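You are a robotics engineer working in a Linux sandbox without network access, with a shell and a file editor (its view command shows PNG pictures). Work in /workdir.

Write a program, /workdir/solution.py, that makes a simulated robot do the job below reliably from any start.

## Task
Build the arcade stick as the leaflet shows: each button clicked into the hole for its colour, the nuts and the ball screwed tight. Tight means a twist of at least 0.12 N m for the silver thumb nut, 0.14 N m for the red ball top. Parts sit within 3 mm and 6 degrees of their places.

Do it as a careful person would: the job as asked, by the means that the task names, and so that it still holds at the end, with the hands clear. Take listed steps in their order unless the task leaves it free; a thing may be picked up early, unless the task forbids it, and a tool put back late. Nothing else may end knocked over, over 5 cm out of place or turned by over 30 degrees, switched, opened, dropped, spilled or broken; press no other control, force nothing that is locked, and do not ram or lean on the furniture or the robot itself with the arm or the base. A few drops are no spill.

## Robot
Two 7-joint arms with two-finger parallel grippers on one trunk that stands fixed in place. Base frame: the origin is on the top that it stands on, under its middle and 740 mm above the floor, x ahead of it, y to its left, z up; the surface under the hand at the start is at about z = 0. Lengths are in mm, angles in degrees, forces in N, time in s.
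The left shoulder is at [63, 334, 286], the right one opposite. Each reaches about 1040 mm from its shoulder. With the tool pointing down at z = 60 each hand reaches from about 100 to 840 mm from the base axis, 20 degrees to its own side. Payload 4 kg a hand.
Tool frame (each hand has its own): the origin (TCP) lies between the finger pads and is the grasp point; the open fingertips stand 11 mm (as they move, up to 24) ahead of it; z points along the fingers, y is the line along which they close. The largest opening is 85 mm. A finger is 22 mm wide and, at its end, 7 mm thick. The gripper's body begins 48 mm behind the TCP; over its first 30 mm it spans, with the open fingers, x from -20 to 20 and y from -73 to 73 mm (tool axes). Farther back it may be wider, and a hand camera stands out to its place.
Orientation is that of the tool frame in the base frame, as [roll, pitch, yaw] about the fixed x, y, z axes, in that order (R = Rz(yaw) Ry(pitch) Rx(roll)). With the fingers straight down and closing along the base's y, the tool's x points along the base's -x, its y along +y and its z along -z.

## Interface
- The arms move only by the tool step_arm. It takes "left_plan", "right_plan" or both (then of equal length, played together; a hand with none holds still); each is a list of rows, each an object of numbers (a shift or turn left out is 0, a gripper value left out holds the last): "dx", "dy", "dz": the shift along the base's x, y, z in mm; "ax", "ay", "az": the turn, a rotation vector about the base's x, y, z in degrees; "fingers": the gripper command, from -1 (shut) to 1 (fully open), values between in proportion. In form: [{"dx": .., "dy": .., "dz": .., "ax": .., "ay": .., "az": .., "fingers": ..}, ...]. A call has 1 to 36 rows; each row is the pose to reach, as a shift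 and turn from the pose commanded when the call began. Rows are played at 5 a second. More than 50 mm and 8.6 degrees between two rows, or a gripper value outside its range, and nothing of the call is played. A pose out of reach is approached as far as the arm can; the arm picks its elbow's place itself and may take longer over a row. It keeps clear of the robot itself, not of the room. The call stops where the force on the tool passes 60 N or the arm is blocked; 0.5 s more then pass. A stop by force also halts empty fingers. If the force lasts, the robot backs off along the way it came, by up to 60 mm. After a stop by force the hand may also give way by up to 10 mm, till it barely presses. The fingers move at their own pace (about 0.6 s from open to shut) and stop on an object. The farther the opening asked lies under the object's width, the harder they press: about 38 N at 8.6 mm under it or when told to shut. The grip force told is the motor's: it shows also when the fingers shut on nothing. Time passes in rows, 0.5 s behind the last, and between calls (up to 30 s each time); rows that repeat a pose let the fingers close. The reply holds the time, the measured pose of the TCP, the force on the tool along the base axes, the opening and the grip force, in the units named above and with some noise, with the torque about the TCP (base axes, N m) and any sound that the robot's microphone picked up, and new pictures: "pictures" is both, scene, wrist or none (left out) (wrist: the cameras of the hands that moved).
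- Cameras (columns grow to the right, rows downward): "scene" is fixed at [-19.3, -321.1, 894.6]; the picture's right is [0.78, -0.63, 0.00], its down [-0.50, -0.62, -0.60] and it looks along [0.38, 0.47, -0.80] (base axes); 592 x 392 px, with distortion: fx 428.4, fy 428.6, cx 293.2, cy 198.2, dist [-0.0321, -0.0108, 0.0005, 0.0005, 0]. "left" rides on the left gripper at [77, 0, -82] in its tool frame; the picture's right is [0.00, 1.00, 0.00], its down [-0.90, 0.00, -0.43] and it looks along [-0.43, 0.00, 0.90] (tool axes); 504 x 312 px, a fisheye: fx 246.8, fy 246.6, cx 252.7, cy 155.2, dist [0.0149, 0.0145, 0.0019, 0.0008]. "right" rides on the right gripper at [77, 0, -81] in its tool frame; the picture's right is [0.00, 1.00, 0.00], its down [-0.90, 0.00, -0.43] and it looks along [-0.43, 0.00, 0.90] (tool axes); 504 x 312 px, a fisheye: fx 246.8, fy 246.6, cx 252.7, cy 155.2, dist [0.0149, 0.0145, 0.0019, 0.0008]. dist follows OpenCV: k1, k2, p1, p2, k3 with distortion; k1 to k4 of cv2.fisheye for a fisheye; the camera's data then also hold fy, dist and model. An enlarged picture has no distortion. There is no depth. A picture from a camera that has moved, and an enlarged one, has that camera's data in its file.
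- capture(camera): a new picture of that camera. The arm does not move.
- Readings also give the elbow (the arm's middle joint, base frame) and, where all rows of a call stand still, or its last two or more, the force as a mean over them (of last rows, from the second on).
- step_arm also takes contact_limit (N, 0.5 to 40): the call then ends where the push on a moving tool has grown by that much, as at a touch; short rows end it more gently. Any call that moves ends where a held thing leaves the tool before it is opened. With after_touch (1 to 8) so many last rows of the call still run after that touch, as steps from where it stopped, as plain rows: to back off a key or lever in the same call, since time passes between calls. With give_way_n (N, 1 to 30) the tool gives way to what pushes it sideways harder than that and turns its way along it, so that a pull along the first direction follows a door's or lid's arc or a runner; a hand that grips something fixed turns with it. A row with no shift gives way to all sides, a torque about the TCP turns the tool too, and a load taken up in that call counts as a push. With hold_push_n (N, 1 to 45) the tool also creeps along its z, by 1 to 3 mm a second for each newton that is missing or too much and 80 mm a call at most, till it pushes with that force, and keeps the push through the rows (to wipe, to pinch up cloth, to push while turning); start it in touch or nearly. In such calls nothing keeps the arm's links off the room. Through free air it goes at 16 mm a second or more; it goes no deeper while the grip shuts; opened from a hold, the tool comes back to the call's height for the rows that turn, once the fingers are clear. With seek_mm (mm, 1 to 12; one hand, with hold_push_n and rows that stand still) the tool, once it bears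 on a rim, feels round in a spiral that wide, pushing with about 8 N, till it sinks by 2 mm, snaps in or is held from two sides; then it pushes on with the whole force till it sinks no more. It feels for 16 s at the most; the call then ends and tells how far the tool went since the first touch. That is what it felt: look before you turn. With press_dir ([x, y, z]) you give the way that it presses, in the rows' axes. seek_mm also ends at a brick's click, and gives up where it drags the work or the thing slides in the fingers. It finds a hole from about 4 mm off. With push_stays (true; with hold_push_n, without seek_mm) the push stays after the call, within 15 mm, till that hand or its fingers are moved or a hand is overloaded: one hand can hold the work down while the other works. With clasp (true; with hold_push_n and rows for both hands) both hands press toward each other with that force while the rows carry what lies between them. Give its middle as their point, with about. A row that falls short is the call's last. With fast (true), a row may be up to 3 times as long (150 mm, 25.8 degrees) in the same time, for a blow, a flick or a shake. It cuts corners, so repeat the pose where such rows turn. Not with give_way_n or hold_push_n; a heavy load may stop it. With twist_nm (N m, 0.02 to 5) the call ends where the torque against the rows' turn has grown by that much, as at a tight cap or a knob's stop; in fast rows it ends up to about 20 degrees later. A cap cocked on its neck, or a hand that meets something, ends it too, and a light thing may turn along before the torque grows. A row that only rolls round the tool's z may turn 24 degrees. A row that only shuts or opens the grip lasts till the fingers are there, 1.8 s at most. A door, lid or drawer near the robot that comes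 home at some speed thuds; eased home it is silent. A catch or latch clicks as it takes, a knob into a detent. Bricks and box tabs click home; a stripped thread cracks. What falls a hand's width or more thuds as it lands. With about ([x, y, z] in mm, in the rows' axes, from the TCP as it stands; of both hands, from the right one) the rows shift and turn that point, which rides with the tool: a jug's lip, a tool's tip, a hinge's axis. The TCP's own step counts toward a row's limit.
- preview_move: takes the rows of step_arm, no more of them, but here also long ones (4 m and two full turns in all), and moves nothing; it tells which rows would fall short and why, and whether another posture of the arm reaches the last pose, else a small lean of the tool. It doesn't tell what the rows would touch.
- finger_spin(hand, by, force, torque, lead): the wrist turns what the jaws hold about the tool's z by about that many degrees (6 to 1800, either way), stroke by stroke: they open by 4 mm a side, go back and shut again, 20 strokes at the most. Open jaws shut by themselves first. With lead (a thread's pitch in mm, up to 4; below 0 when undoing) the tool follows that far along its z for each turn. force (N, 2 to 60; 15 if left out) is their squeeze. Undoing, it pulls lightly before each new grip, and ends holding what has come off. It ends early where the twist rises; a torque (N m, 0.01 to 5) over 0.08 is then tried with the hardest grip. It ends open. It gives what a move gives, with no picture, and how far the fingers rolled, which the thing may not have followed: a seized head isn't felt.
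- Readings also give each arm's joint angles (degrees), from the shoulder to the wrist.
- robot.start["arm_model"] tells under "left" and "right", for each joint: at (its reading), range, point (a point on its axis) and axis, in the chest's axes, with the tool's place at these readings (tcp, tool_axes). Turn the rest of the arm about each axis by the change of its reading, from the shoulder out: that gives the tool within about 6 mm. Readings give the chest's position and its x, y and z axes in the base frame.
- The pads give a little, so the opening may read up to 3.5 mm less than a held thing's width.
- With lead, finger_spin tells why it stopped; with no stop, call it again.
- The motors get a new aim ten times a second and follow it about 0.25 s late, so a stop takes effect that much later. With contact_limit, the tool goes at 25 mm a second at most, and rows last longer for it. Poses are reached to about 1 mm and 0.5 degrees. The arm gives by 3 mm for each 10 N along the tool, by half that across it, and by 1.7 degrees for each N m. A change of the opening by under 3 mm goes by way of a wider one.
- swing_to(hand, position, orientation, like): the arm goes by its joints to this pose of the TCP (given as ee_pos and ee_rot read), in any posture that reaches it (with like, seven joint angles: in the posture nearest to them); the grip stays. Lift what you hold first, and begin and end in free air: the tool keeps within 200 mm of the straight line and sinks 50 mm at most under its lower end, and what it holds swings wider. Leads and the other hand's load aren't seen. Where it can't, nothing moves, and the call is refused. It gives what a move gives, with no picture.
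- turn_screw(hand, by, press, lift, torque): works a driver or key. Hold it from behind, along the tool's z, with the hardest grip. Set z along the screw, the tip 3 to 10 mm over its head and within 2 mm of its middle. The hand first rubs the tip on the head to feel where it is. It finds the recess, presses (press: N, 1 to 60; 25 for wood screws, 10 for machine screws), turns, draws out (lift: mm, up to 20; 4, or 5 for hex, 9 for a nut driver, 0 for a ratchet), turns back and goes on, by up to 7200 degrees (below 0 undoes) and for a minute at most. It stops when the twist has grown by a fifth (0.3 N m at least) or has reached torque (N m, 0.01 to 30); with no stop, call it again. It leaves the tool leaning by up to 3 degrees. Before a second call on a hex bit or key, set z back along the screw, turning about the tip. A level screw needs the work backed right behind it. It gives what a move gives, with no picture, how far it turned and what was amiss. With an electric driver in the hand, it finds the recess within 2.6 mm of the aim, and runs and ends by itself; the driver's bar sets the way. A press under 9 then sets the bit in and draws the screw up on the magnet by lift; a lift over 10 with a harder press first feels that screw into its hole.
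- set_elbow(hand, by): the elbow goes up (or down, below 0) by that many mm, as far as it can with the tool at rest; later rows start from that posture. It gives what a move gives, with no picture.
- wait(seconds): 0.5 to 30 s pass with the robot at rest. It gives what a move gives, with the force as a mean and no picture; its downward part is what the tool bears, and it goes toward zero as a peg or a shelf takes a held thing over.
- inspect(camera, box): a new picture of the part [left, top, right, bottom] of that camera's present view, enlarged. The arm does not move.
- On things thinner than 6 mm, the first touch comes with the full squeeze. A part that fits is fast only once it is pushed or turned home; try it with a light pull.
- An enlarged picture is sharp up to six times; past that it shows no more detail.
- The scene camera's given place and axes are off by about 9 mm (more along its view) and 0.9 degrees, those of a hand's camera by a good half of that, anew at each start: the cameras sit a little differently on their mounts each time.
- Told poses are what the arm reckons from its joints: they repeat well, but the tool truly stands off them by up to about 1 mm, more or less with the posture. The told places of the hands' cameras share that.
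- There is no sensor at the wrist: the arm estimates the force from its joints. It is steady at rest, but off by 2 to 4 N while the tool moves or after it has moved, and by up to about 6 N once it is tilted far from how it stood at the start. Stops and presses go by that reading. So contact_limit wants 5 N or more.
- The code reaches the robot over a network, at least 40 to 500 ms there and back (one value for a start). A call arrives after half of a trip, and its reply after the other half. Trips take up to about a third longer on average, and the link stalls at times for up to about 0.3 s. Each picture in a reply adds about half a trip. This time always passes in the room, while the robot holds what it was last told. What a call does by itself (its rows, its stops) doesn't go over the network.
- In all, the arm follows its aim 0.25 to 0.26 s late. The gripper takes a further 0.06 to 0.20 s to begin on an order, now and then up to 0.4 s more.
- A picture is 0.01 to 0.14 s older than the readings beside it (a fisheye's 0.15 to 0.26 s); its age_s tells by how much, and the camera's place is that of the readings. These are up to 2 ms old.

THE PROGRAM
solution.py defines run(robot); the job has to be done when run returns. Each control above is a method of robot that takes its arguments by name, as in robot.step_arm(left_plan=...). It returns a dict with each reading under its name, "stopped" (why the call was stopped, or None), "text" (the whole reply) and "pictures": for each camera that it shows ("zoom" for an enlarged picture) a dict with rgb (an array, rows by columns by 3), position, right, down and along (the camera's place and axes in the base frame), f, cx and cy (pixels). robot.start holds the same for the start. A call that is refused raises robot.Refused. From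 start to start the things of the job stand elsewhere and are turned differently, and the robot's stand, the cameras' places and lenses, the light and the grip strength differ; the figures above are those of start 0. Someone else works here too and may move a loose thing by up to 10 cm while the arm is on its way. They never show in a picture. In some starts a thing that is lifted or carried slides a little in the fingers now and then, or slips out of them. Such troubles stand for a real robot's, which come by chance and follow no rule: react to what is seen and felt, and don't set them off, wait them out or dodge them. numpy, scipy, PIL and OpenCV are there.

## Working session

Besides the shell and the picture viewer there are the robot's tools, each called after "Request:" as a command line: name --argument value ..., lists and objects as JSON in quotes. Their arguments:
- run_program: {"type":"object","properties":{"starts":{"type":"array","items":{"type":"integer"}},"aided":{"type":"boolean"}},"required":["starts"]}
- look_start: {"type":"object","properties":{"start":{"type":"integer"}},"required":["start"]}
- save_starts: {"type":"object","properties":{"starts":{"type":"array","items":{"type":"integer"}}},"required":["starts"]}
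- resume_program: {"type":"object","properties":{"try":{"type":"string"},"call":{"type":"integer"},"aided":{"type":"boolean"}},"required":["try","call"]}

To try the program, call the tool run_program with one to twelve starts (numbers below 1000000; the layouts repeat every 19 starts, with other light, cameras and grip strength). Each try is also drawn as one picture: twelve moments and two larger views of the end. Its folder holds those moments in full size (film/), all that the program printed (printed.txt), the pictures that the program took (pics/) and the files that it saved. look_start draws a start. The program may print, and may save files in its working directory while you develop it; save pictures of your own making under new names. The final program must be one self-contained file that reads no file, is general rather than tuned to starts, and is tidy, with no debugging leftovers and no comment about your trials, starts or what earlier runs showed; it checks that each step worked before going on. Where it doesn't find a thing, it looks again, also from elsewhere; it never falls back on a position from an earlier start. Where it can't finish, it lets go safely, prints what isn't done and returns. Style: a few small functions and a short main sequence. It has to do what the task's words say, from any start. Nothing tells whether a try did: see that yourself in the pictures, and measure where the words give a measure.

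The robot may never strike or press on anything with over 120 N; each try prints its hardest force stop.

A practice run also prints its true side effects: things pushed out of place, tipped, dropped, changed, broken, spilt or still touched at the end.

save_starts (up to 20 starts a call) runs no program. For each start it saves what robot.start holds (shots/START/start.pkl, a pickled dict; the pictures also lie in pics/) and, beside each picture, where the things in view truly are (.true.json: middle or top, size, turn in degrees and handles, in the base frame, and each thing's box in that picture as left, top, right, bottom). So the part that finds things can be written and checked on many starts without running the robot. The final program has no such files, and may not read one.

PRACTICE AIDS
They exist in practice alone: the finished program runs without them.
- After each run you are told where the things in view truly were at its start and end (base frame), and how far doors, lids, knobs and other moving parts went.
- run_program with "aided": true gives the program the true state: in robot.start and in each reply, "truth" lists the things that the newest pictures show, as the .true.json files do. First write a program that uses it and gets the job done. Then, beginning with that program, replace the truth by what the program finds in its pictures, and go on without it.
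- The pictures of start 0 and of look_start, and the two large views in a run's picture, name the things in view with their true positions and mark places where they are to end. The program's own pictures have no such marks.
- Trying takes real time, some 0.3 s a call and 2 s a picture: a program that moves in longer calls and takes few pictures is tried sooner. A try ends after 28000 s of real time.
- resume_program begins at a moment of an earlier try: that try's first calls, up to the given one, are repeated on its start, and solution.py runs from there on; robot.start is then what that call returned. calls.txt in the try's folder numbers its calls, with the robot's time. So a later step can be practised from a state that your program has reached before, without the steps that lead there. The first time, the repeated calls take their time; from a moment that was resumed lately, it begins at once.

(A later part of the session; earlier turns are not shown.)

View /workdir/tmp/sheet0.png

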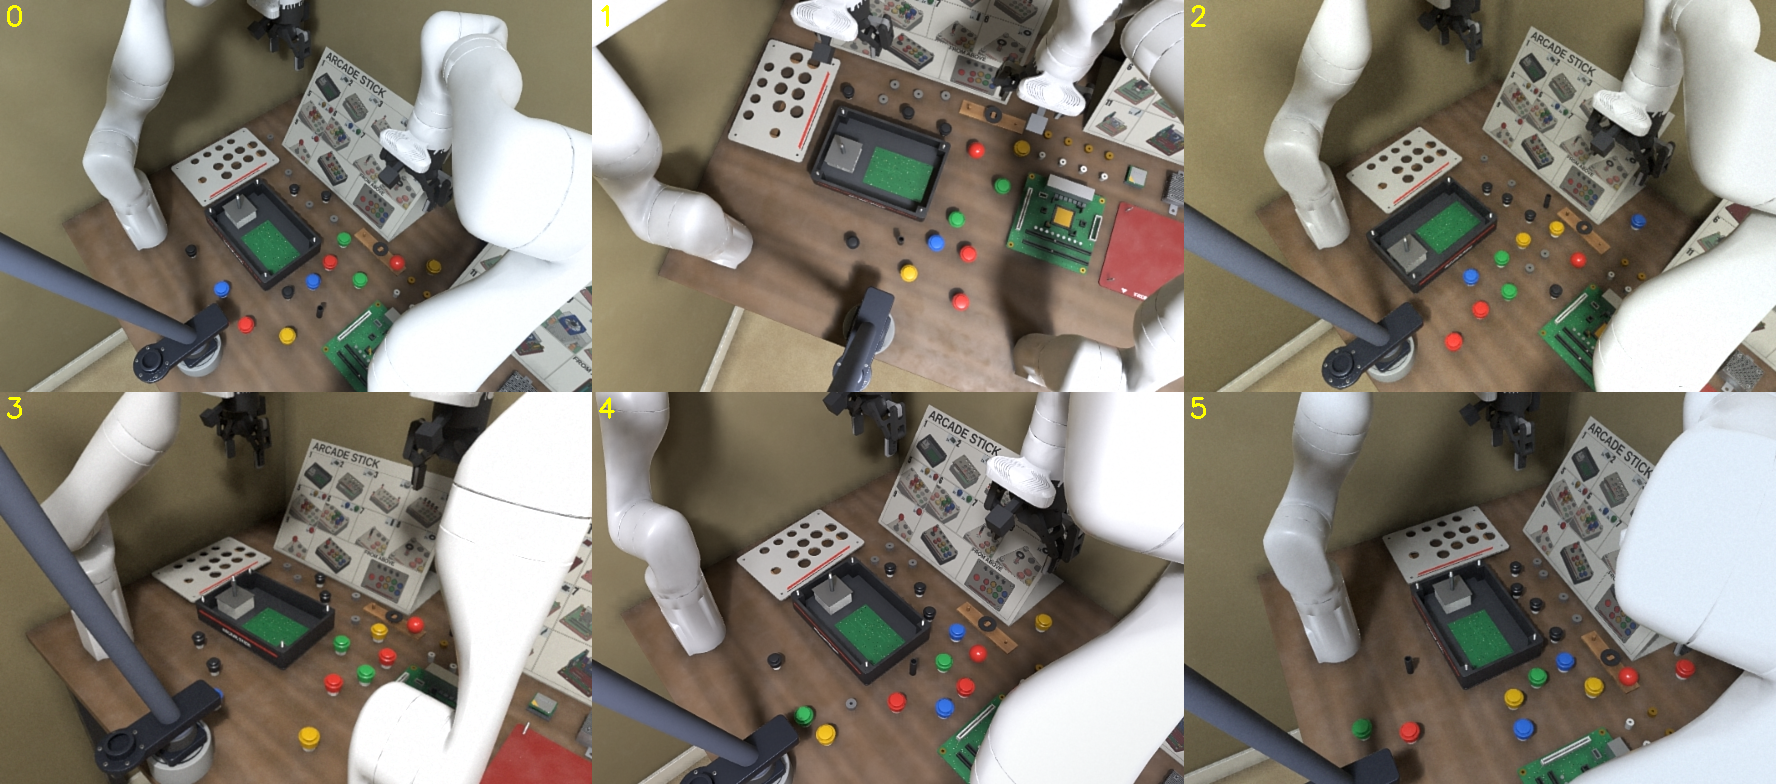

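View /workdir/tmp/sheet1.png

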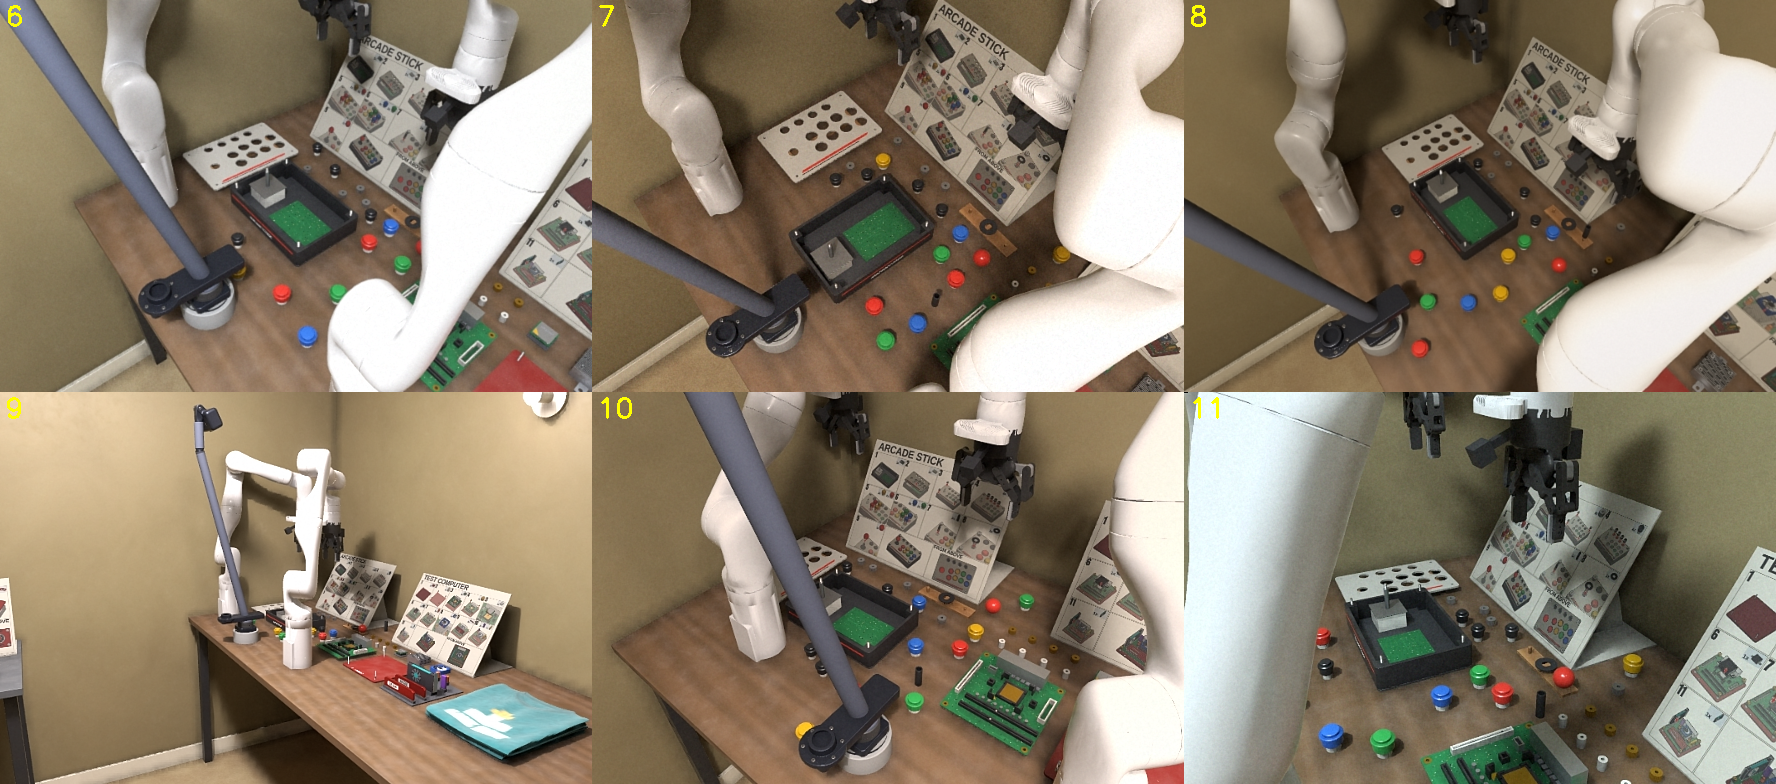

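View /workdir/tmp/sheet2.png

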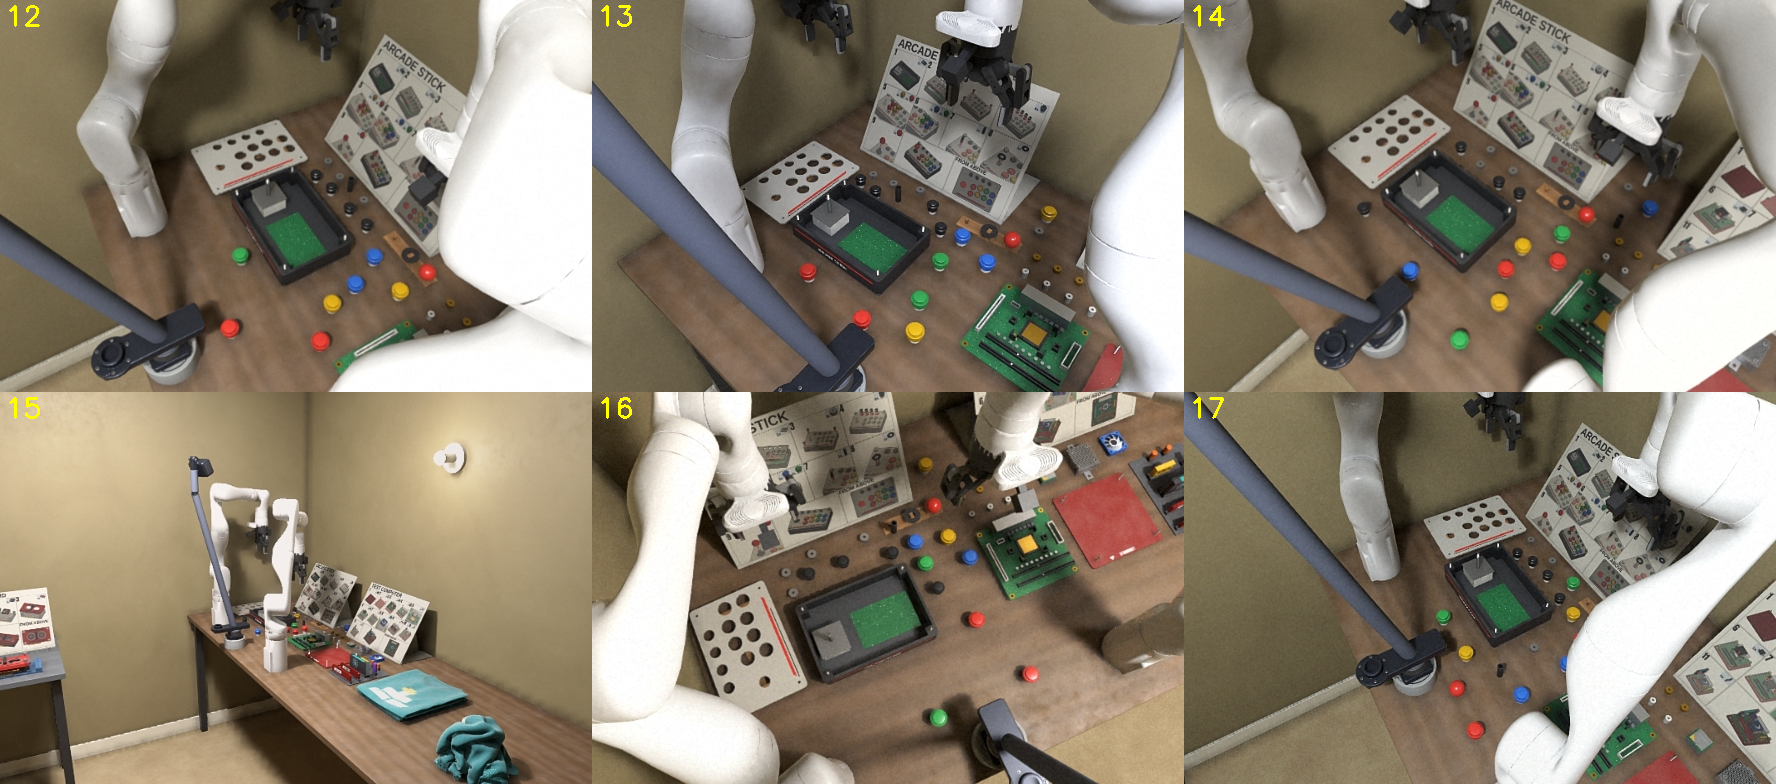

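```bash
cd /workdir; mkdir -p dev; cat > dev/base.py <<'E'
import numpy as np, cv2, pickle, time
from scipy.spatial.transform import Rotation as Rot

def rot_of(rpy): return Rot.from_euler('xyz', rpy, degrees=True).as_matrix()
def down(yaw=0., tilt=0.):
    """yaw 0: camera toward -x. tilt>0: fingers lean toward where camera looks"""
    return Rot.from_euler('z', yaw, degrees=True).as_matrix() @ Rot.from_euler('y', -tilt, degrees=True).as_matrix() @ np.diag([-1., 1., -1.])
class Bot:
    def __init__(s, robot):
        s.r = robot; s.last = robot.start; s.shots=[]
    def call(s, name, **kw):
        s.last = getattr(s.r, name)(**kw); return s.last
    def pos(s, h): return np.array(s.last[h + '_ee_pos'])
    def rot(s, h): return rot_of(s.last[h + '_ee_rot'])
    def rows(s, h, p, R, step=40., fingers=None, ang=8.):
        d = np.array(p, float) - s.pos(h)
        w = Rot.from_matrix(R @ s.rot(h).T).as_rotvec(degrees=True) if R is not None else np.zeros(3)
        n = int(max(1, np.ceil(np.linalg.norm(d) / step), np.ceil(np.linalg.norm(w) / ang)))
        out = []
        for i in range(1, n + 1):
            r = dict(zip(('dx', 'dy', 'dz', 'ax', 'ay', 'az'), map(float, np.r_[d, w] * i / n)))
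            if fingers is not None: r['fingers'] = fingers
            out.append(r)
        return out
    def go(s, h, p, R=None, step=40., fingers=None, **kw):
        rows = s.rows(h, p, R, step, fingers)
        while len(rows) > 36:
            s.call('step_arm', **{h + '_plan': rows[:36]}, **kw)
            if s.last['stopped']: print('STOP', s.last['stopped']); return s.last
            rows = s.rows(h, p, R, step, fingers)
        r = s.call('step_arm', **{h + '_plan': rows}, **kw)
        if r['stopped']: print('STOP', r['stopped'])
        return r
    def grip(s, h, w):
        return s.call('step_arm', **{h + '_plan': [dict(fingers=float(np.clip(w / 42.5 - 1, -1, 1)))]})
    def shot(s, h, tag=''):
        r = s.r.capture(camera=h); p = r['pictures'][h]; p['tag']=tag; p['tcp']=s.pos(h) if h!='scene' else None; p['R']=s.rot(h) if h!='scene' else None; p['truth']=r.get('truth'); s.shots.append(p); return p
    def zoom(s, h, box, tag=''):
        r = s.r.inspect(camera=h, box=[int(b) for b in box]); p = r['pictures']['zoom']; p['tag']=tag;p['tcp']=s.pos(h) if h!='scene' else None; p['R']=s.rot(h) if h!='scene' else None; p['truth']=r.get('truth'); s.shots.append(p); return p
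    def save(s): pickle.dump(s.shots, open('shots.pkl', 'wb'))
E
cat > dev/e1.py <<'E'
def run(robot):
    b = Bot(robot)
    print({k:v for k,v in robot.start.items() if k=='truth'})
    b.go('right', [400,-300,300], down())
    b.go('left', [400,150,300], down())
    r=b.go('left', [430,150,230], down(0,25))
    print(r['text'])
    b.shot('left')
    for box in ([60,20,460,270],[100,20,260,120],[240,20,400,120],[100,100,260,200],[240,100,400,200]):
        p=b.zoom('left',box); print({k:(v if k!='rgb' else v.shape) for k,v in p.items() if k!='truth'})
    b.go('left', [330,150,200], down())
    b.shot('left')
    r=robot.capture(camera='left'); print(r['text']); print(r.keys())
    b.save()
E
cat dev/base.py dev/e1.py > solution.py
```

```text
(no output)
```

Request:
run_program --starts '[0]' --aided true

```text
start 0: the program ran to its end; ended at 7 s after 12 calls; force stops 0; side effects: none; picture: runs/003_start0/film.png
truly, at the start (base frame, mm): arcade stick case middle [272.0, 144.0, 47.0], turned -90.0 degrees; button panel middle [327.0, 384.0, 16.0], turned 0.0 degrees; lever sleeve middle [247.0, -98.0, 21.0], turned 10.0 degrees; dust disc middle [464.0, -70.0, 15.0], turned -90.0 degrees; silver thumb nut middle [489.0, 394.0, 7.0], turned -120.0 degrees; silver thumb nut middle [445.0, 256.0, 7.0], turned -66.0 degrees; silver thumb nut middle [420.0, 138.0, 7.0], turned 25.0 degrees; silver thumb nut middle [439.0, 65.0, 7.0], turned 164.0 degrees; red arcade button middle [344.0, -23.0, 17.0], turned -16.0 degrees; red arcade button middle [106.0, -22.0, 17.0], turned -165.0 degrees; yellow arcade button middle [159.0, -95.0, 17.0], turned -28.0 degrees; yellow arcade button middle [521.0, -184.0, 17.0], turned 141.0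 degrees; green arcade button middle [412.0, 2.0, 17.0], turned -86.0 degrees; green arcade button middle [366.0, -99.0, 17.0], turned -173.0 degrees; blue arcade button middle [281.0, -35.0, 17.0], turned -69.0 degrees; blue arcade button middle [112.0, 79.0, 17.0], turned -4.0 degrees
truly, at the end (base frame, mm): arcade stick case middle [272.0, 144.0, 47.0], turned -90.0 degrees; button panel middle [327.0, 384.0, 16.0], turned 0.0 degrees; lever sleeve middle [247.0, -98.0, 21.0], turned 10.0 degrees; dust disc middle [464.0, -70.0, 15.0], turned -90.0 degrees; silver thumb nut middle [489.0, 394.0, 7.0], turned -120.0 degrees; silver thumb nut middle [445.0, 256.0, 7.0], turned -66.0 degrees; silver thumb nut middle [420.0, 138.0, 7.0], turned 25.0 degrees; silver thumb nut middle [439.0, 65.0, 7.0], turned 164.0 degrees; red arcade button middle [344.0, -23.0, 17.0], turned -16.0 degrees; red arcade button middle [106.0, -22.0, 17.0], turned -165.0 degrees; yellow arcade button middle [159.0, -95.0, 17.0], turned -28.0 degrees; yellow arcade button middle [521.0, -184.0, 17.0], turned 141.0 degrees; green arcade button middle [412.0, 2.0, 17.0], turned -86.0 degrees; green arcade button middle [366.0, -99.0, 17.0], turned -173.0 degrees; blue arcade button middle [281.0, -35.0, 17.0], turned -69.0 degrees; blue arcade button middle [112.0, 79.0, 17.0], turned -4.0 degrees
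ition': array([326.5, 150.4, 272.2]), 'right': array([4.9e-03, 1.0e+00, 1.0e-04]), 'down': array([ 0.6385, -0.0033,  0.7697]), 'along': array([ 0.7696, -0.0037, -0.6385]), 'f': 216.2, 'cx': 237.2, 'cy': 267.6, 'age_s': 0.185, 'rgb': (504, 504, 3), 'tag': '', 'tcp': array([430.2, 150.2, 230. ]), 'R': array([[-9.07765035e-01,  5.23596383e-03,  4.19446333e-01],
       [ 4.75309004e-03,  9.99986292e-01, -2.19623593e-03],
       [-4.19452082e-01, -1.11239143e-16, -9.07777479e-01]])}
{'position': array([326.5, 150.4, 272.1]), 'right': array([4.8e-03, 1.0e+00, 3.0e-04]), 'down': array([ 0.6382, -0.0034,  0.7698]), 'along': array([ 0.7698, -0.0035, -0.6383]), 'f': 611.9, 'cx': 483.8, 'cy': 510.0, 'age_s': 0.185, 'rgb': (504, 504, 3), 'tag': '', 'tcp': array([430.2, 150.2, 230. ]), 'R': array([[-9.07765035e-01,  5.23596383e-03,  4.19446333e-01],
       [ 4.75309004e-03,  9.99986292e-01, -2.19623593e-03],
       [-4.19452082e-01, -1.11239143e-16, -9.07777479e-01]])}
{'position': array([326.5, 150.4, 272.1]), 'right': array([4.7e-03, 1.0e+00, 4.0e-04]), 'down': array([ 0.6382, -0.0034,  0.7699]), 'along': array([ 0.7699, -0.0033, -0.6382]), 'f': 620.8, 'cx': 35.3, 'cy': 511.7, 'age_s': 0.172, 'rgb': (504, 504, 3), 'tag': '', 'tcp': array([430.2, 150.2, 230. ]), 'R': array([[-9.07765035e-01,  5.23596383e-03,  4.19446333e-01],
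       [ 4.75309004e-03,  9.99986292e-01, -2.19623593e-03],
       [-4.19452082e-01, -1.11239143e-16, -9.07777479e-01]])}
{'position': array([326.5, 150.4, 272. ]), 'right': array([4.6e-03, 1.0e+00, 6.0e-04]), 'down': array([ 0.6381, -0.0034,  0.7699]), 'along': array([ 0.7699, -0.0031, -0.6381]), 'f': 673.8, 'cx': 483.5, 'cy': 268.8, 'age_s': 0.202, 'rgb': (504, 504, 3), 'tag': '', 'tcp': array([430.2, 150.2, 230. ]), 'R': array([[-9.07765035e-01,  5.23596383e-03,  4.19446333e-01],
       [ 4.75309004e-03,  9.99986292e-01, -2.19623593e-03],
       [-4.19452082e-01, -1.11239143e-16, -9.07777479e-01]])}
{'position': array([326.5, 150.5, 272. ]), 'right': array([4.5e-03, 1.0e+00, 7.0e-04]), 'down': array([ 0.6381, -0.0035,  0.7699]), 'along': array([ 0.7699, -0.003 , -0.6382]), 'f': 683.1, 'cx': 35.4, 'cy': 268.9, 'age_s': 0.203, 'rgb': (504, 504, 3), 'tag': '', 'tcp': array([430.2, 150.2, 230. ]), 'R': array([[-9.07765035e-01,  5.23596383e-03,  4.19446333e-01],
       [ 4.75309004e-03,  9.99986292e-01, -2.19623593e-03],
       [-4.19452082e-01, -1.11239143e-16, -9.07777479e-01]])}
taken
dict_keys(['stopped', 'text', 'taken', 'truth', 'pictures'])
```

```bash
cd /workdir; ls -R runs/003_start0 | head -70; cat runs/003_start0/calls.txt; grep -n "time:" -A18 runs/003_start0/printed.txt | head -40 | cut -c1-300
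```

```text
runs/003_start0:
calls.txt
film
film.png
pics
printed.txt
shots.pkl
solution.py

runs/003_start0/film:
00_0s.png
01_0s.png
02_0s.png
03_5s.png
04_5s.png
05_5s.png
06_5s.png
07_5s.png
08_5s.png
09_7s.png
10_7s.png
11_7s.png

runs/003_start0/pics:
000_left.json
000_left.png
000_right.json
000_right.png
000_scene.json
000_scene.png
005_left.json
005_left.png
006_zoom.json
006_zoom.png
007_zoom.json
007_zoom.png
008_zoom.json
008_zoom.png
009_zoom.json
009_zoom.png
010_zoom.json
010_zoom.png
012_left.json
012_left.png
013_left.json
013_left.png
1 1.9 s step_arm
2 3.8 s step_arm
3 5.2 s step_arm
4 5.2 s capture
5 5.3 s inspect
6 5.4 s inspect
7 5.5 s inspect
8 5.7 s inspect
9 5.8 s inspect
10 7.2 s step_arm
11 7.3 s capture
12 7.4 s capture
2:time: 5.2
3-left_ee_pos: [430.2, 150.2, 230.0]
4-left_ee_rot: [-180.0, 24.8, 179.7]
5-left_force: [-1.6, 1.7, -0.6]
6-left_torque: [-0.29, -0.21, 0.06]
7-left_gripper_width: 85.3
8-left_grip_force: 0.0
9-left_joint angles: [100.6, 44.9, 107.1, 122.4, -55.6, 56.0, -151.1]
10-left_elbow: [18.0, 31.1, 579.0]
11-right_ee_pos: [399.5, -300.2, 299.9]
12-right_ee_rot: [-180.0, 0.0, 180.0]
13-right_force: [-0.5, 0.1, -2.5]
14-right_torque: [0.03, -0.17, -0.17]
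15-right_gripper_width: 85.3
16-right_grip_force: 0.0
17-right_joint angles: [-18.4, 7.0, -26.0, 101.3, 3.2, 72.5, 171.6]
18-right_elbow: [103.9, -351.0, 704.0]
19-left joints allow a turn about the tool's z of: [360.0, -30.0]
20-chest position: [0.1, 0.1, 285.9]
```

```bash
cd /workdir; python3 -c "
import cv2,numpy as np
d='runs/003_start0/pics/'
a=[cv2.imread(d+f)[::-1,::-1] for f in ['005_left.png','006_zoom.png','012_left.png']]
a=[np.pad(x,((0,504-x.shape[0]),(0,0),(0,0))) for x in a]
cv2.imwrite('tmp/a.png',np.hstack(a))
"
```

```text
(no output)
```

View /workdir/tmp/a.png

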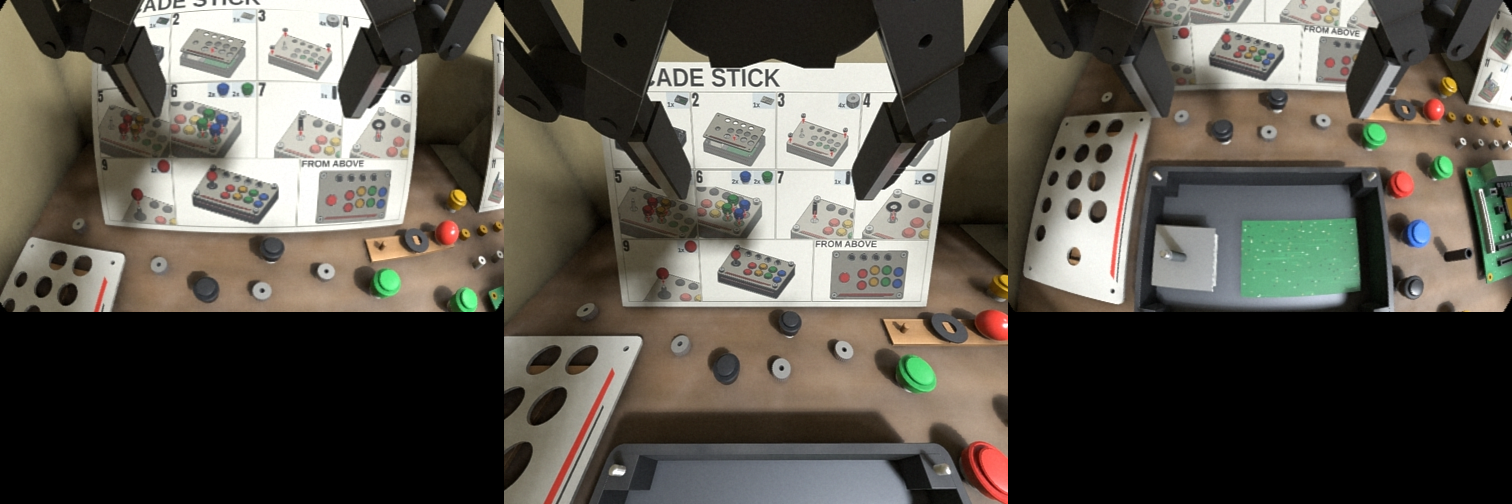

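```bash
cd /workdir; cat >> dev/base.py <<'E'
def project(p, X):
    X = np.atleast_2d(np.array(X, float)) - p['position']
    x, y, z = X @ p['right'], X @ p['down'], X @ p['along']
    if p.get('model') == 'fisheye':
        r = np.hypot(x, y) + 1e-9; t = np.arctan2(r, z); k = p['dist']
        td = t * (1 + k[0]*t**2 + k[1]*t**4 + k[2]*t**6 + k[3]*t**8)
        return np.c_[p['cx'] + p['f'] * td * x / r, p['cy'] + p['fy'] * td * y / r]
    return np.c_[p['cx'] + p['f'] * x / z, p['cy'] + p.get('fy', p['f']) * y / z]
def rays(p, uv):
    uv = np.atleast_2d(np.array(uv, float))
    x = (uv[:, 0] - p['cx']) / p['f']; y = (uv[:, 1] - p['cy']) / p.get('fy', p['f'])
    if p.get('model') == 'fisheye':
        td = np.hypot(x, y) + 1e-9; t = td.copy(); k = p['dist']
        for _ in range(10): t = td / (1 + k[0]*t**2 + k[1]*t**4 + k[2]*t**6 + k[3]*t**8)
        x, y, z = np.sin(t) * x / td, np.sin(t) * y / td, np.cos(t)
    else: z = np.ones_like(x)
    d = np.outer(x, p['right']) + np.outer(y, p['down']) + np.outer(z, p['along'])
    return d / np.linalg.norm(d, axis=1)[:, None]
def zoom_at(b, h, p, X, half, tag=''):
    u, v = project(p, X)[0]; r = half / np.linalg.norm(np.array(X) - p['position']) * p['f']
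    return b.zoom(h, [max(0,u - r), max(0,v - r), min(503,u + r), min(311,v + r)], tag)
E
cat > dev/e1.py <<'E'
def run(robot):
    b = Bot(robot)
    b.go('right', [400,-300,300], down())
    b.go('left', [400,150,330], down())
    r=b.go('left', [400,150,330], down(0,25))
    p=b.shot('left')
    for v in (50,100,150):
        for u in (185,230,275,320):
            b.zoom('left',[u-32,v-32,u+32,v+32])
    # side views of parts
    b.go('left', [400,150,200], down(0,0))
    b.go('left', [380,150,110], down(0,25))
    p=b.shot('left')
    for X in ([420,138,7],[445,256,7],[412,2,17],[464,-70,15],[439,65,7]):
        try: zoom_at(b,'left',p,X,35)
        except Exception as e: print(e)
    b.save()
E
cat dev/base.py dev/e1.py > solution.py
cat > dev/mont.py <<'E'
import sys,pickle,cv2,numpy as np
run=sys.argv[1]; idx=eval(sys.argv[2]); cols=int(sys.argv[3]); sz=int(sys.argv[4]) if len(sys.argv)>4 else 504
import glob
run=glob.glob('/workdir/runs/%s*'%run)[0]
S=pickle.load(open(run+'/shots.pkl','rb'))
ims=[]
for i in idx:
    if i>=len(S): continue
    x=np.ascontiguousarray(S[i]['rgb'][::-1,::-1,::-1]) if S[i].get('model')!='radial' else np.ascontiguousarray(S[i]['rgb'][:,:,::-1])
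    k=sz/x.shape[1]; x=cv2.resize(x,None,fx=k,fy=k,interpolation=cv2.INTER_AREA if k<1 else cv2.INTER_CUBIC)
    cv2.putText(x,f"{i} {S[i].get('tag','')}",(3,15),0,0.5,(0,255,255),1)
    ims.append(x)
while len(ims)%cols: ims.append(np.zeros((10,sz,3),np.uint8))
rows=[]
for k in range(0,len(ims),cols):
    H=max(x.shape[0] for x in ims[k:k+cols])
    rows.append(np.hstack([np.pad(x,((0,H-x.shape[0]),(0,0),(0,0))) for x in ims[k:k+cols]]))
cv2.imwrite('/workdir/tmp/a.png',np.vstack(rows))
print(len(S))
E
```

```text
(no output)
```

Request:
run_program --starts '[0]'

```text
start 0: the program ran to its end; ended at 10 s after 24 calls; force stops 0; side effects: none; picture: runs/004_start0/film.png
truly, at the start (base frame, mm): arcade stick case middle [272.0, 144.0, 47.0], turned -90.0 degrees; button panel middle [327.0, 384.0, 16.0], turned 0.0 degrees; lever sleeve middle [247.0, -98.0, 21.0], turned 10.0 degrees; dust disc middle [464.0, -70.0, 15.0], turned -90.0 degrees; silver thumb nut middle [489.0, 394.0, 7.0], turned -120.0 degrees; silver thumb nut middle [445.0, 256.0, 7.0], turned -66.0 degrees; silver thumb nut middle [420.0, 138.0, 7.0], turned 25.0 degrees; silver thumb nut middle [439.0, 65.0, 7.0], turned 164.0 degrees; red arcade button middle [344.0, -23.0, 17.0], turned -16.0 degrees; red arcade button middle [106.0, -22.0, 17.0], turned -165.0 degrees; yellow arcade button middle [159.0, -95.0, 17.0], turned -28.0 degrees; yellow arcade button middle [521.0, -184.0, 17.0], turned 141.0 degrees; green arcade button middle [412.0, 2.0, 17.0], turned -86.0 degrees; green arcade button middle [366.0, -99.0, 17.0], turned -173.0 degrees; blue arcade button middle [281.0, -35.0, 17.0], turned -69.0 degrees; blue arcade button middle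 [112.0, 79.0, 17.0], turned -4.0 degrees
truly, at the end (base frame, mm): arcade stick case middle [272.0, 144.0, 47.0], turned -90.0 degrees; button panel middle [327.0, 384.0, 16.0], turned 0.0 degrees; lever sleeve middle [247.0, -98.0, 21.0], turned 10.0 degrees; dust disc middle [464.0, -70.0, 15.0], turned -90.0 degrees; silver thumb nut middle [489.0, 394.0, 7.0], turned -120.0 degrees; silver thumb nut middle [445.0, 256.0, 7.0], turned -66.0 degrees; silver thumb nut middle [420.0, 138.0, 7.0], turned 25.0 degrees; silver thumb nut middle [439.0, 65.0, 7.0], turned 164.0 degrees; red arcade button middle [344.0, -23.0, 17.0], turned -16.0 degrees; red arcade button middle [106.0, -22.0, 17.0], turned -165.0 degrees; yellow arcade button middle [159.0, -95.0, 17.0], turned -28.0 degrees; yellow arcade button middle [521.0, -184.0, 17.0], turned 141.0 degrees; green arcade button middle [412.0, 2.0, 17.0], turned -86.0 degrees; green arcade button middle [366.0, -99.0, 17.0], turned -173.0 degrees; blue arcade button middle [281.0, -35.0, 17.0], turned -69.0 degrees; blue arcade button middle [112.0, 79.0, 17.0], turned -4.0 degrees
```

```bash
cd /workdir; python3 dev/mont.py 004 "[12,11,10,9,8,7,6,5,4,3,2,1]" 4 440
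```

```text
19
```

View /workdir/tmp/a.png

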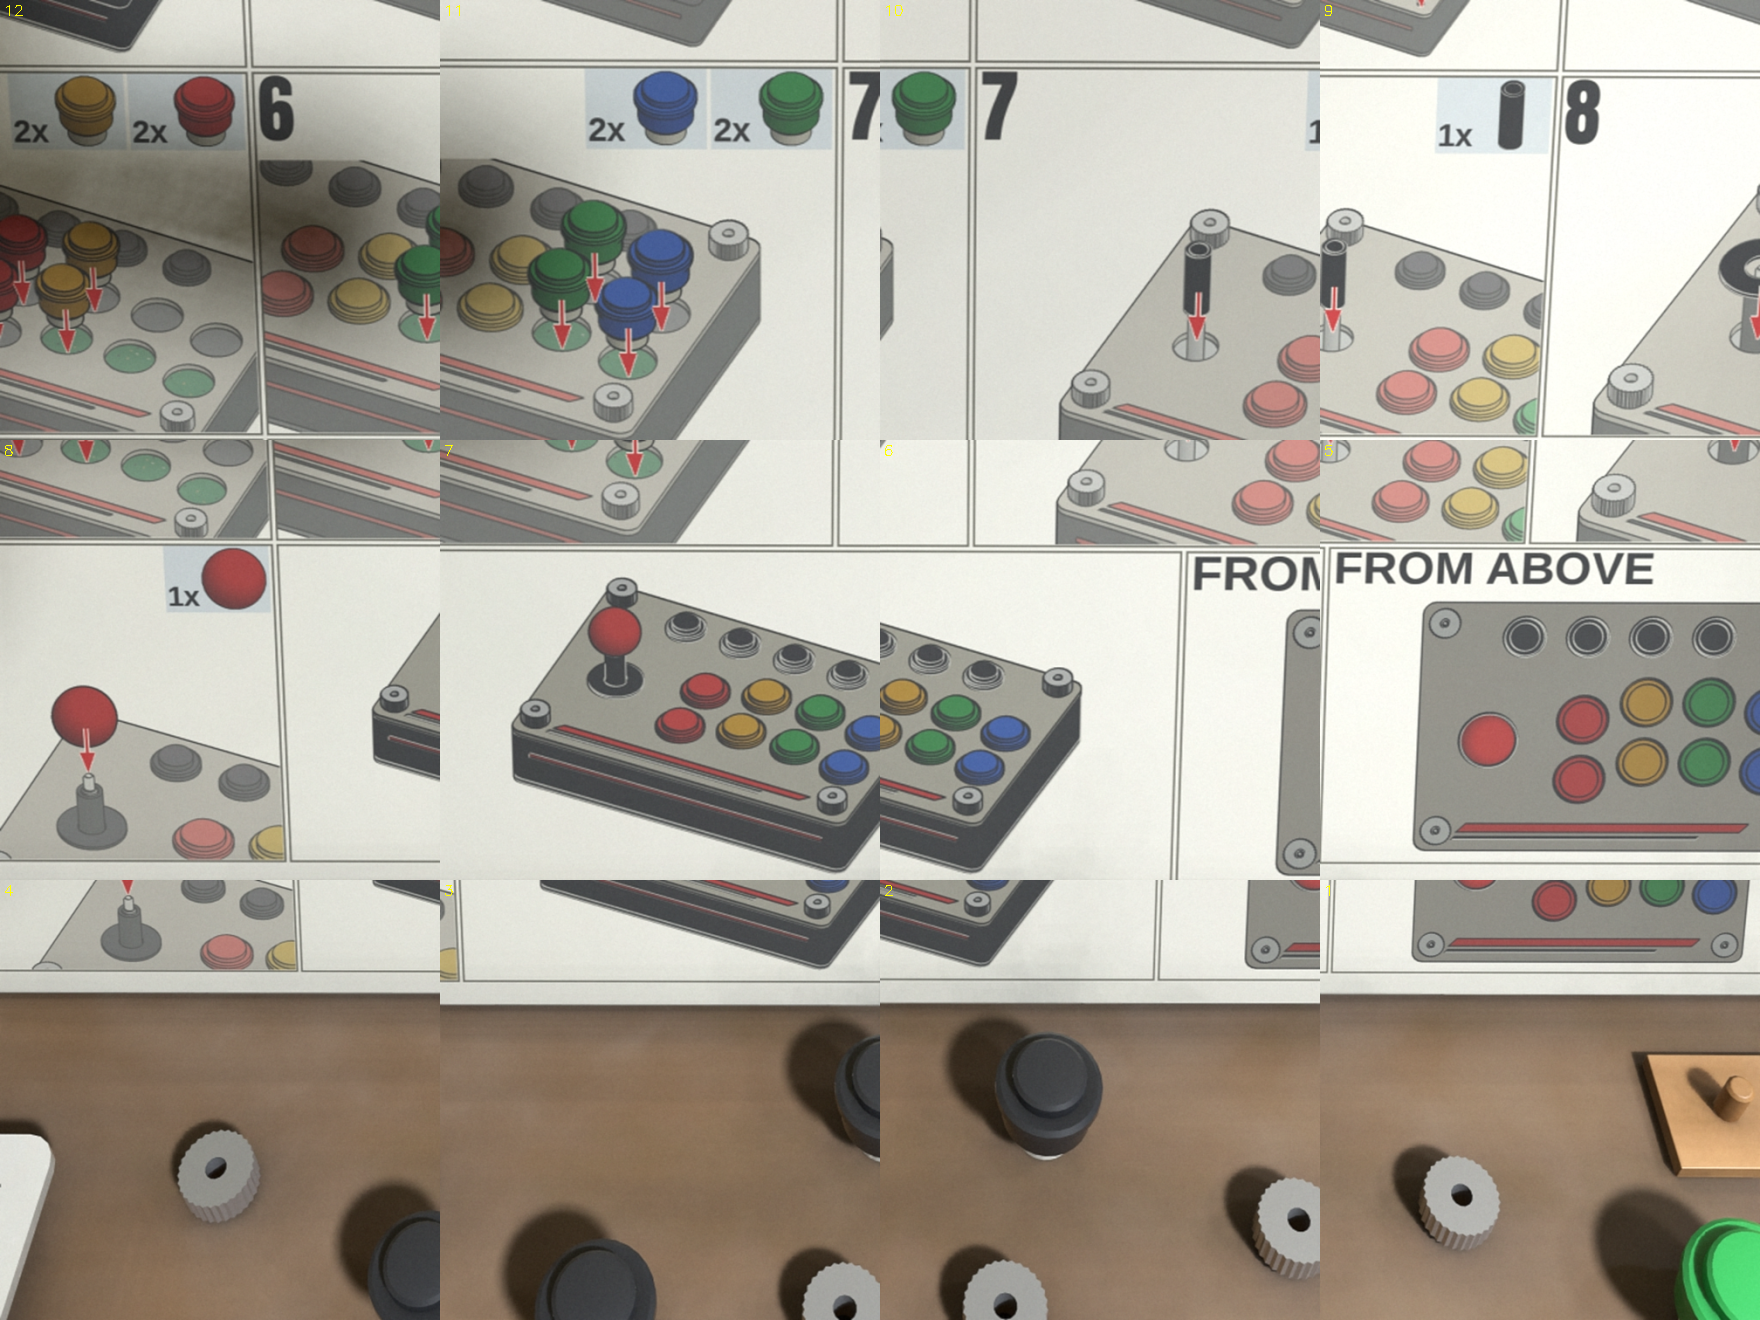

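```bash
cd /workdir; python3 dev/mont.py 004 "[0,13,14,15,16,17]" 3 504
```

```text
19
```

View /workdir/tmp/a.png

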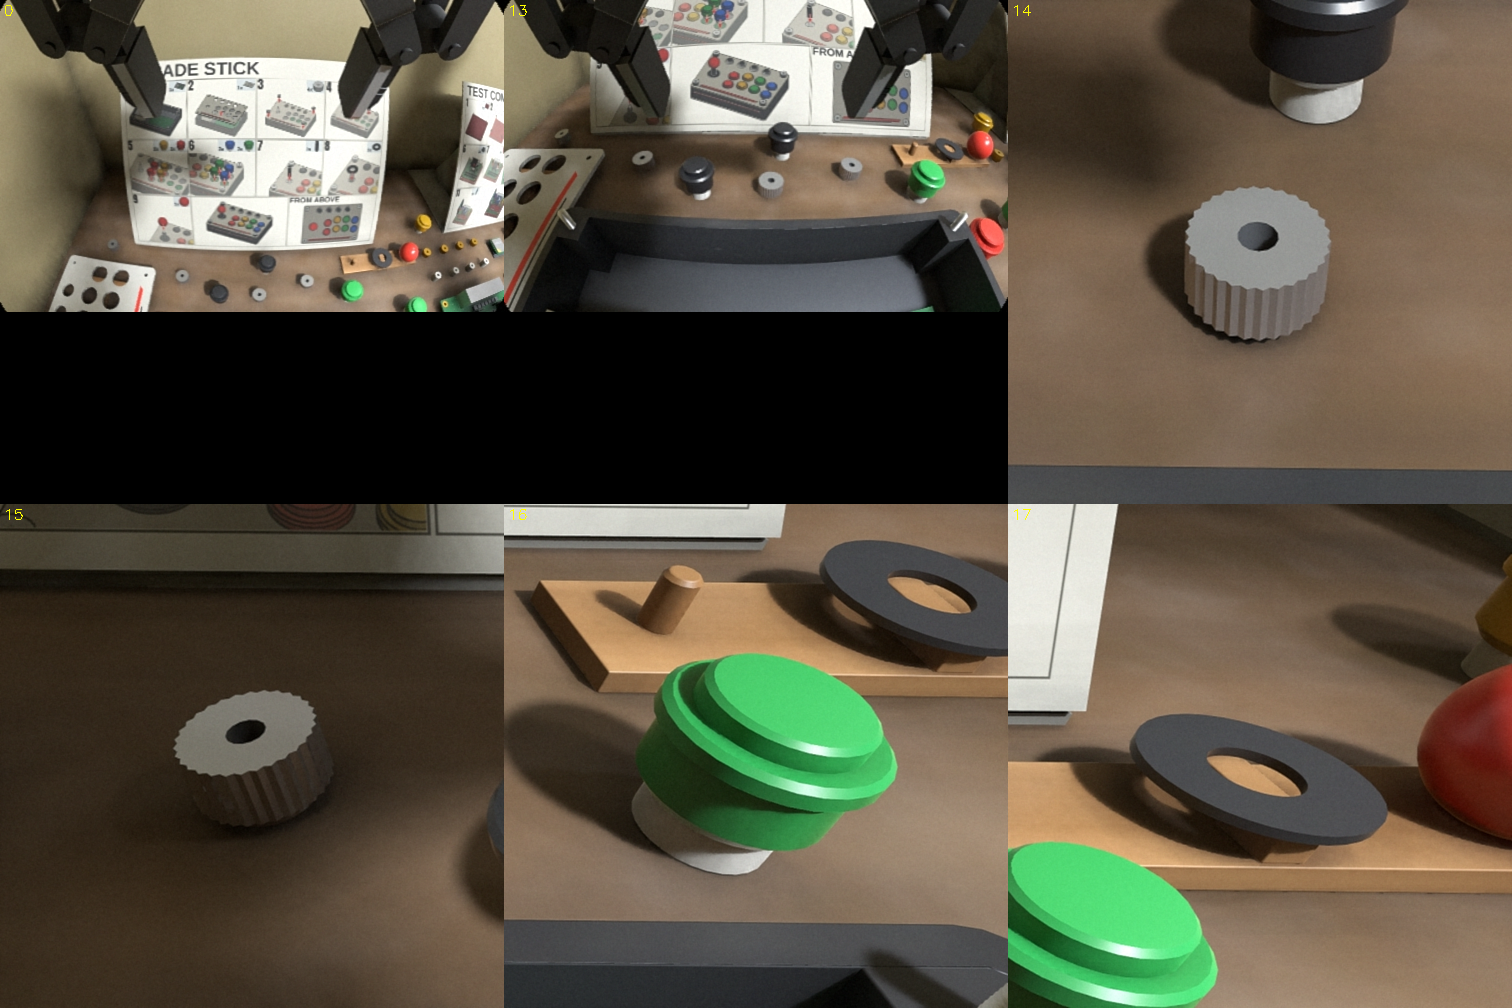

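```bash
cd /workdir; python3 -c "
import pickle
S=pickle.load(open('runs/003_start0/shots.pkl','rb'))
for p in S[2:]:
    t=p['truth']
    print(type(t), [ (x['name'][:9]) for x in (t if isinstance(t,list) else t['things'])])
print(S[-1]['truth'][:2] if isinstance(S[-1]['truth'],list) else S[-1]['truth'])
"; ls runs/003_start0/pics/*true* ; python3 - <<'E'
import pickle,numpy as np
for s in range(19):
    d=pickle.load(open(f'/workdir/shots/{s}/start.pkl','rb'))
    print(s,d['left_joint angles'],d['right_joint angles'],d['arm_model']['left']['point'][0],d['arm_model']['right']['point'][0])
E
```

```text
<class 'list'> ['arcade st', 'button pa', 'lever sle', 'dust disc', 'silver th', 'silver th', 'silver th', 'silver th', 'red arcad', 'red arcad', 'yellow ar', 'yellow ar', 'green arc', 'green arc', 'blue arca', 'blue arca']
<class 'list'> ['arcade st', 'button pa', 'lever sle', 'dust disc', 'silver th', 'silver th', 'silver th', 'silver th', 'red arcad', 'red arcad', 'yellow ar', 'yellow ar', 'green arc', 'green arc', 'blue arca', 'blue arca']
<class 'list'> ['arcade st', 'button pa', 'lever sle', 'dust disc', 'silver th', 'silver th', 'silver th', 'silver th', 'red arcad', 'red arcad', 'yellow ar', 'yellow ar', 'green arc', 'green arc', 'blue arca', 'blue arca']
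<class 'list'> ['arcade st', 'button pa', 'lever sle', 'dust disc', 'silver th', 'silver th', 'silver th', 'silver th', 'red arcad', 'red arcad', 'yellow ar', 'yellow ar', 'green arc', 'green arc', 'blue arca', 'blue arca']
<class 'list'> ['arcade st', 'button pa', 'lever sle', 'dust disc', 'silver th', 'silver th', 'silver th', 'silver th', 'red arcad', 'red arcad', 'yellow ar', 'yellow ar', 'green arc', 'green arc', 'blue arca', 'blue arca']
[{'name': 'arcade stick case', 'centre': [272.0, 144.0, 47.0], 'size': [250.0, 170.0, 94.0], 'yaw': -90.0, 'tilt': 0, 'foot_top_z': [0.0, 94.0]}, {'name': 'button panel', 'centre': [327.0, 384.0, 16.0], 'size': [250.0, 170.0, 4.0], 'yaw': 0.0, 'tilt': 0, 'foot_top_z': [14.0, 18.0]}]
0 [36.1, 30.5, 64.4, 83.6, -27.4, 83.0, -151.5] [10.7, 24.3, -30.4, 84.0, 12.4, 75.1, 137.9] [60.0, 330.0, -128.3] [60.0, -330.0, -128.3]
1 [-7.3, 15.3, -37.6, 93.0, 9.6, 75.0, 148.2] [2.6, 22.6, -35.5, 90.6, 13.6, 71.2, 139.5] [60.0, 330.0, -128.3] [60.0, -330.0, -128.3]
2 [37.5, 32.4, 73.2, 91.3, -31.4, 79.9, -141.1] [14.9, 22.2, -24.2, 79.0, 9.1, 80.7, 141.0] [60.0, 330.0, -128.3] [60.0, -330.0, -128.3]
3 [-127.3, -45.8, -76.7, 95.6, -44.4, 95.6, -129.5] [3.0, 17.4, -32.2, 80.1, 9.2, 85.1, 145.1] [60.0, 330.0, -128.3] [60.0, -330.0, -128.3]
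4 [-23.0, 20.4, -44.1, 86.8, 14.2, 78.8, 158.1] [18.6, 21.7, -18.8, 78.9, 6.9, 80.4, 142.7] [60.0, 330.0, -128.3] [60.0, -330.0, -128.3]
5 [27.8, 26.3, 59.1, 93.3, -23.4, 73.8, -144.7] [27.7, 25.9, -10.7, 79.9, 4.8, 74.6, 141.4] [60.0, 330.0, -128.3] [60.0, -330.0, -128.3]
6 [5.4, 15.8, -26.7, 82.8, 7.1, 83.0, 147.9] [-4.7, 22.3, -41.8, 94.7, 15.7, 69.0, 139.4] [60.0, 330.0, -128.3] [60.0, -330.0, -128.3]
7 [-8.7, 13.2, -37.0, 90.8, 8.1, 78.7, 150.8] [-3.7, 17.8, -40.0, 82.1, 11.4, 84.2, 144.0] [60.0, 330.0, -128.3] [60.0, -330.0, -128.3]
8 [46.1, 24.9, 72.3, 89.6, -23.8, 83.0, -152.5] [8.7, 23.4, -31.2, 85.3, 12.3, 74.7, 138.9] [60.0, 330.0, -128.3] [60.0, -330.0, -128.3]
9 [-23.7, 10.7, -46.5, 99.6, 8.1, 73.1, 155.3] [38.6, 17.5, -6.1, 85.1, 1.9, 77.5, 135.2] [60.0, 330.0, -128.3] [60.0, -330.0, -128.3]
10 [7.5, 34.3, 48.8, 78.9, -25.7, 78.3, -138.6] [45.2, 21.9, -2.2, 81.3, 0.7, 76.8, 132.7] [60.0, 330.0, -128.3] [60.0, -330.0, -128.3]
11 [-8.5, 9.4, -31.5, 91.0, 4.9, 81.1, 156.3] [12.2, 24.3, -29.1, 82.5, 11.9, 76.3, 138.1] [60.0, 330.0, -128.3] [60.0, -330.0, -128.3]
12 [36.1, 30.4, 65.7, 85.8, -27.8, 81.7, -149.4] [-3.6, 20.4, -42.1, 86.4, 13.8, 78.5, 140.6] [60.0, 330.0, -128.3] [60.0, -330.0, -128.3]
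13 [31.3, 20.8, 66.2, 92.0, -19.3, 79.8, -142.9] [50.4, 21.8, 4.0, 70.6, -1.5, 87.6, 133.5] [60.0, 330.0, -128.3] [60.0, -330.0, -128.3]
14 [-7.8, 9.6, -29.2, 98.8, 4.9, 72.8, 157.6] [-12.9, 20.0, -48.2, 95.3, 15.6, 71.7, 141.5] [60.0, 330.0, -128.3] [60.0, -330.0, -128.3]
15 [-0.5, 3.4, 25.6, 93.8, -1.5, 83.2, -153.7] [50.1, 26.8, -0.4, 78.3, 0.1, 74.9, 129.2] [60.0, 330.0, -128.3] [60.0, -330.0, -128.3]
16 [-16.7, 23.4, -40.4, 88.5, 15.6, 73.8, 154.3] [23.1, 12.0, -19.4, 85.7, 4.0, 82.9, 137.4] [60.0, 330.0, -128.3] [60.0, -330.0, -128.3]
17 [17.7, 9.8, 23.7, 103.4, -4.3, 67.7, -172.8] [13.9, 23.5, -27.0, 79.5, 10.7, 79.4, 139.1] [60.0, 330.0, -128.3] [60.0, -330.0, -128.3]
18 [13.0, 24.2, 33.9, 83.6, -13.6, 76.3, -158.2] [24.4, 12.0, -17.6, 87.4, 3.6, 81.1, 137.8] [60.0, 330.0, -128.3] [60.0, -330.0, -128.3]ls: cannot access 'runs/003_start0/pics/*true*': No such file or directory
```

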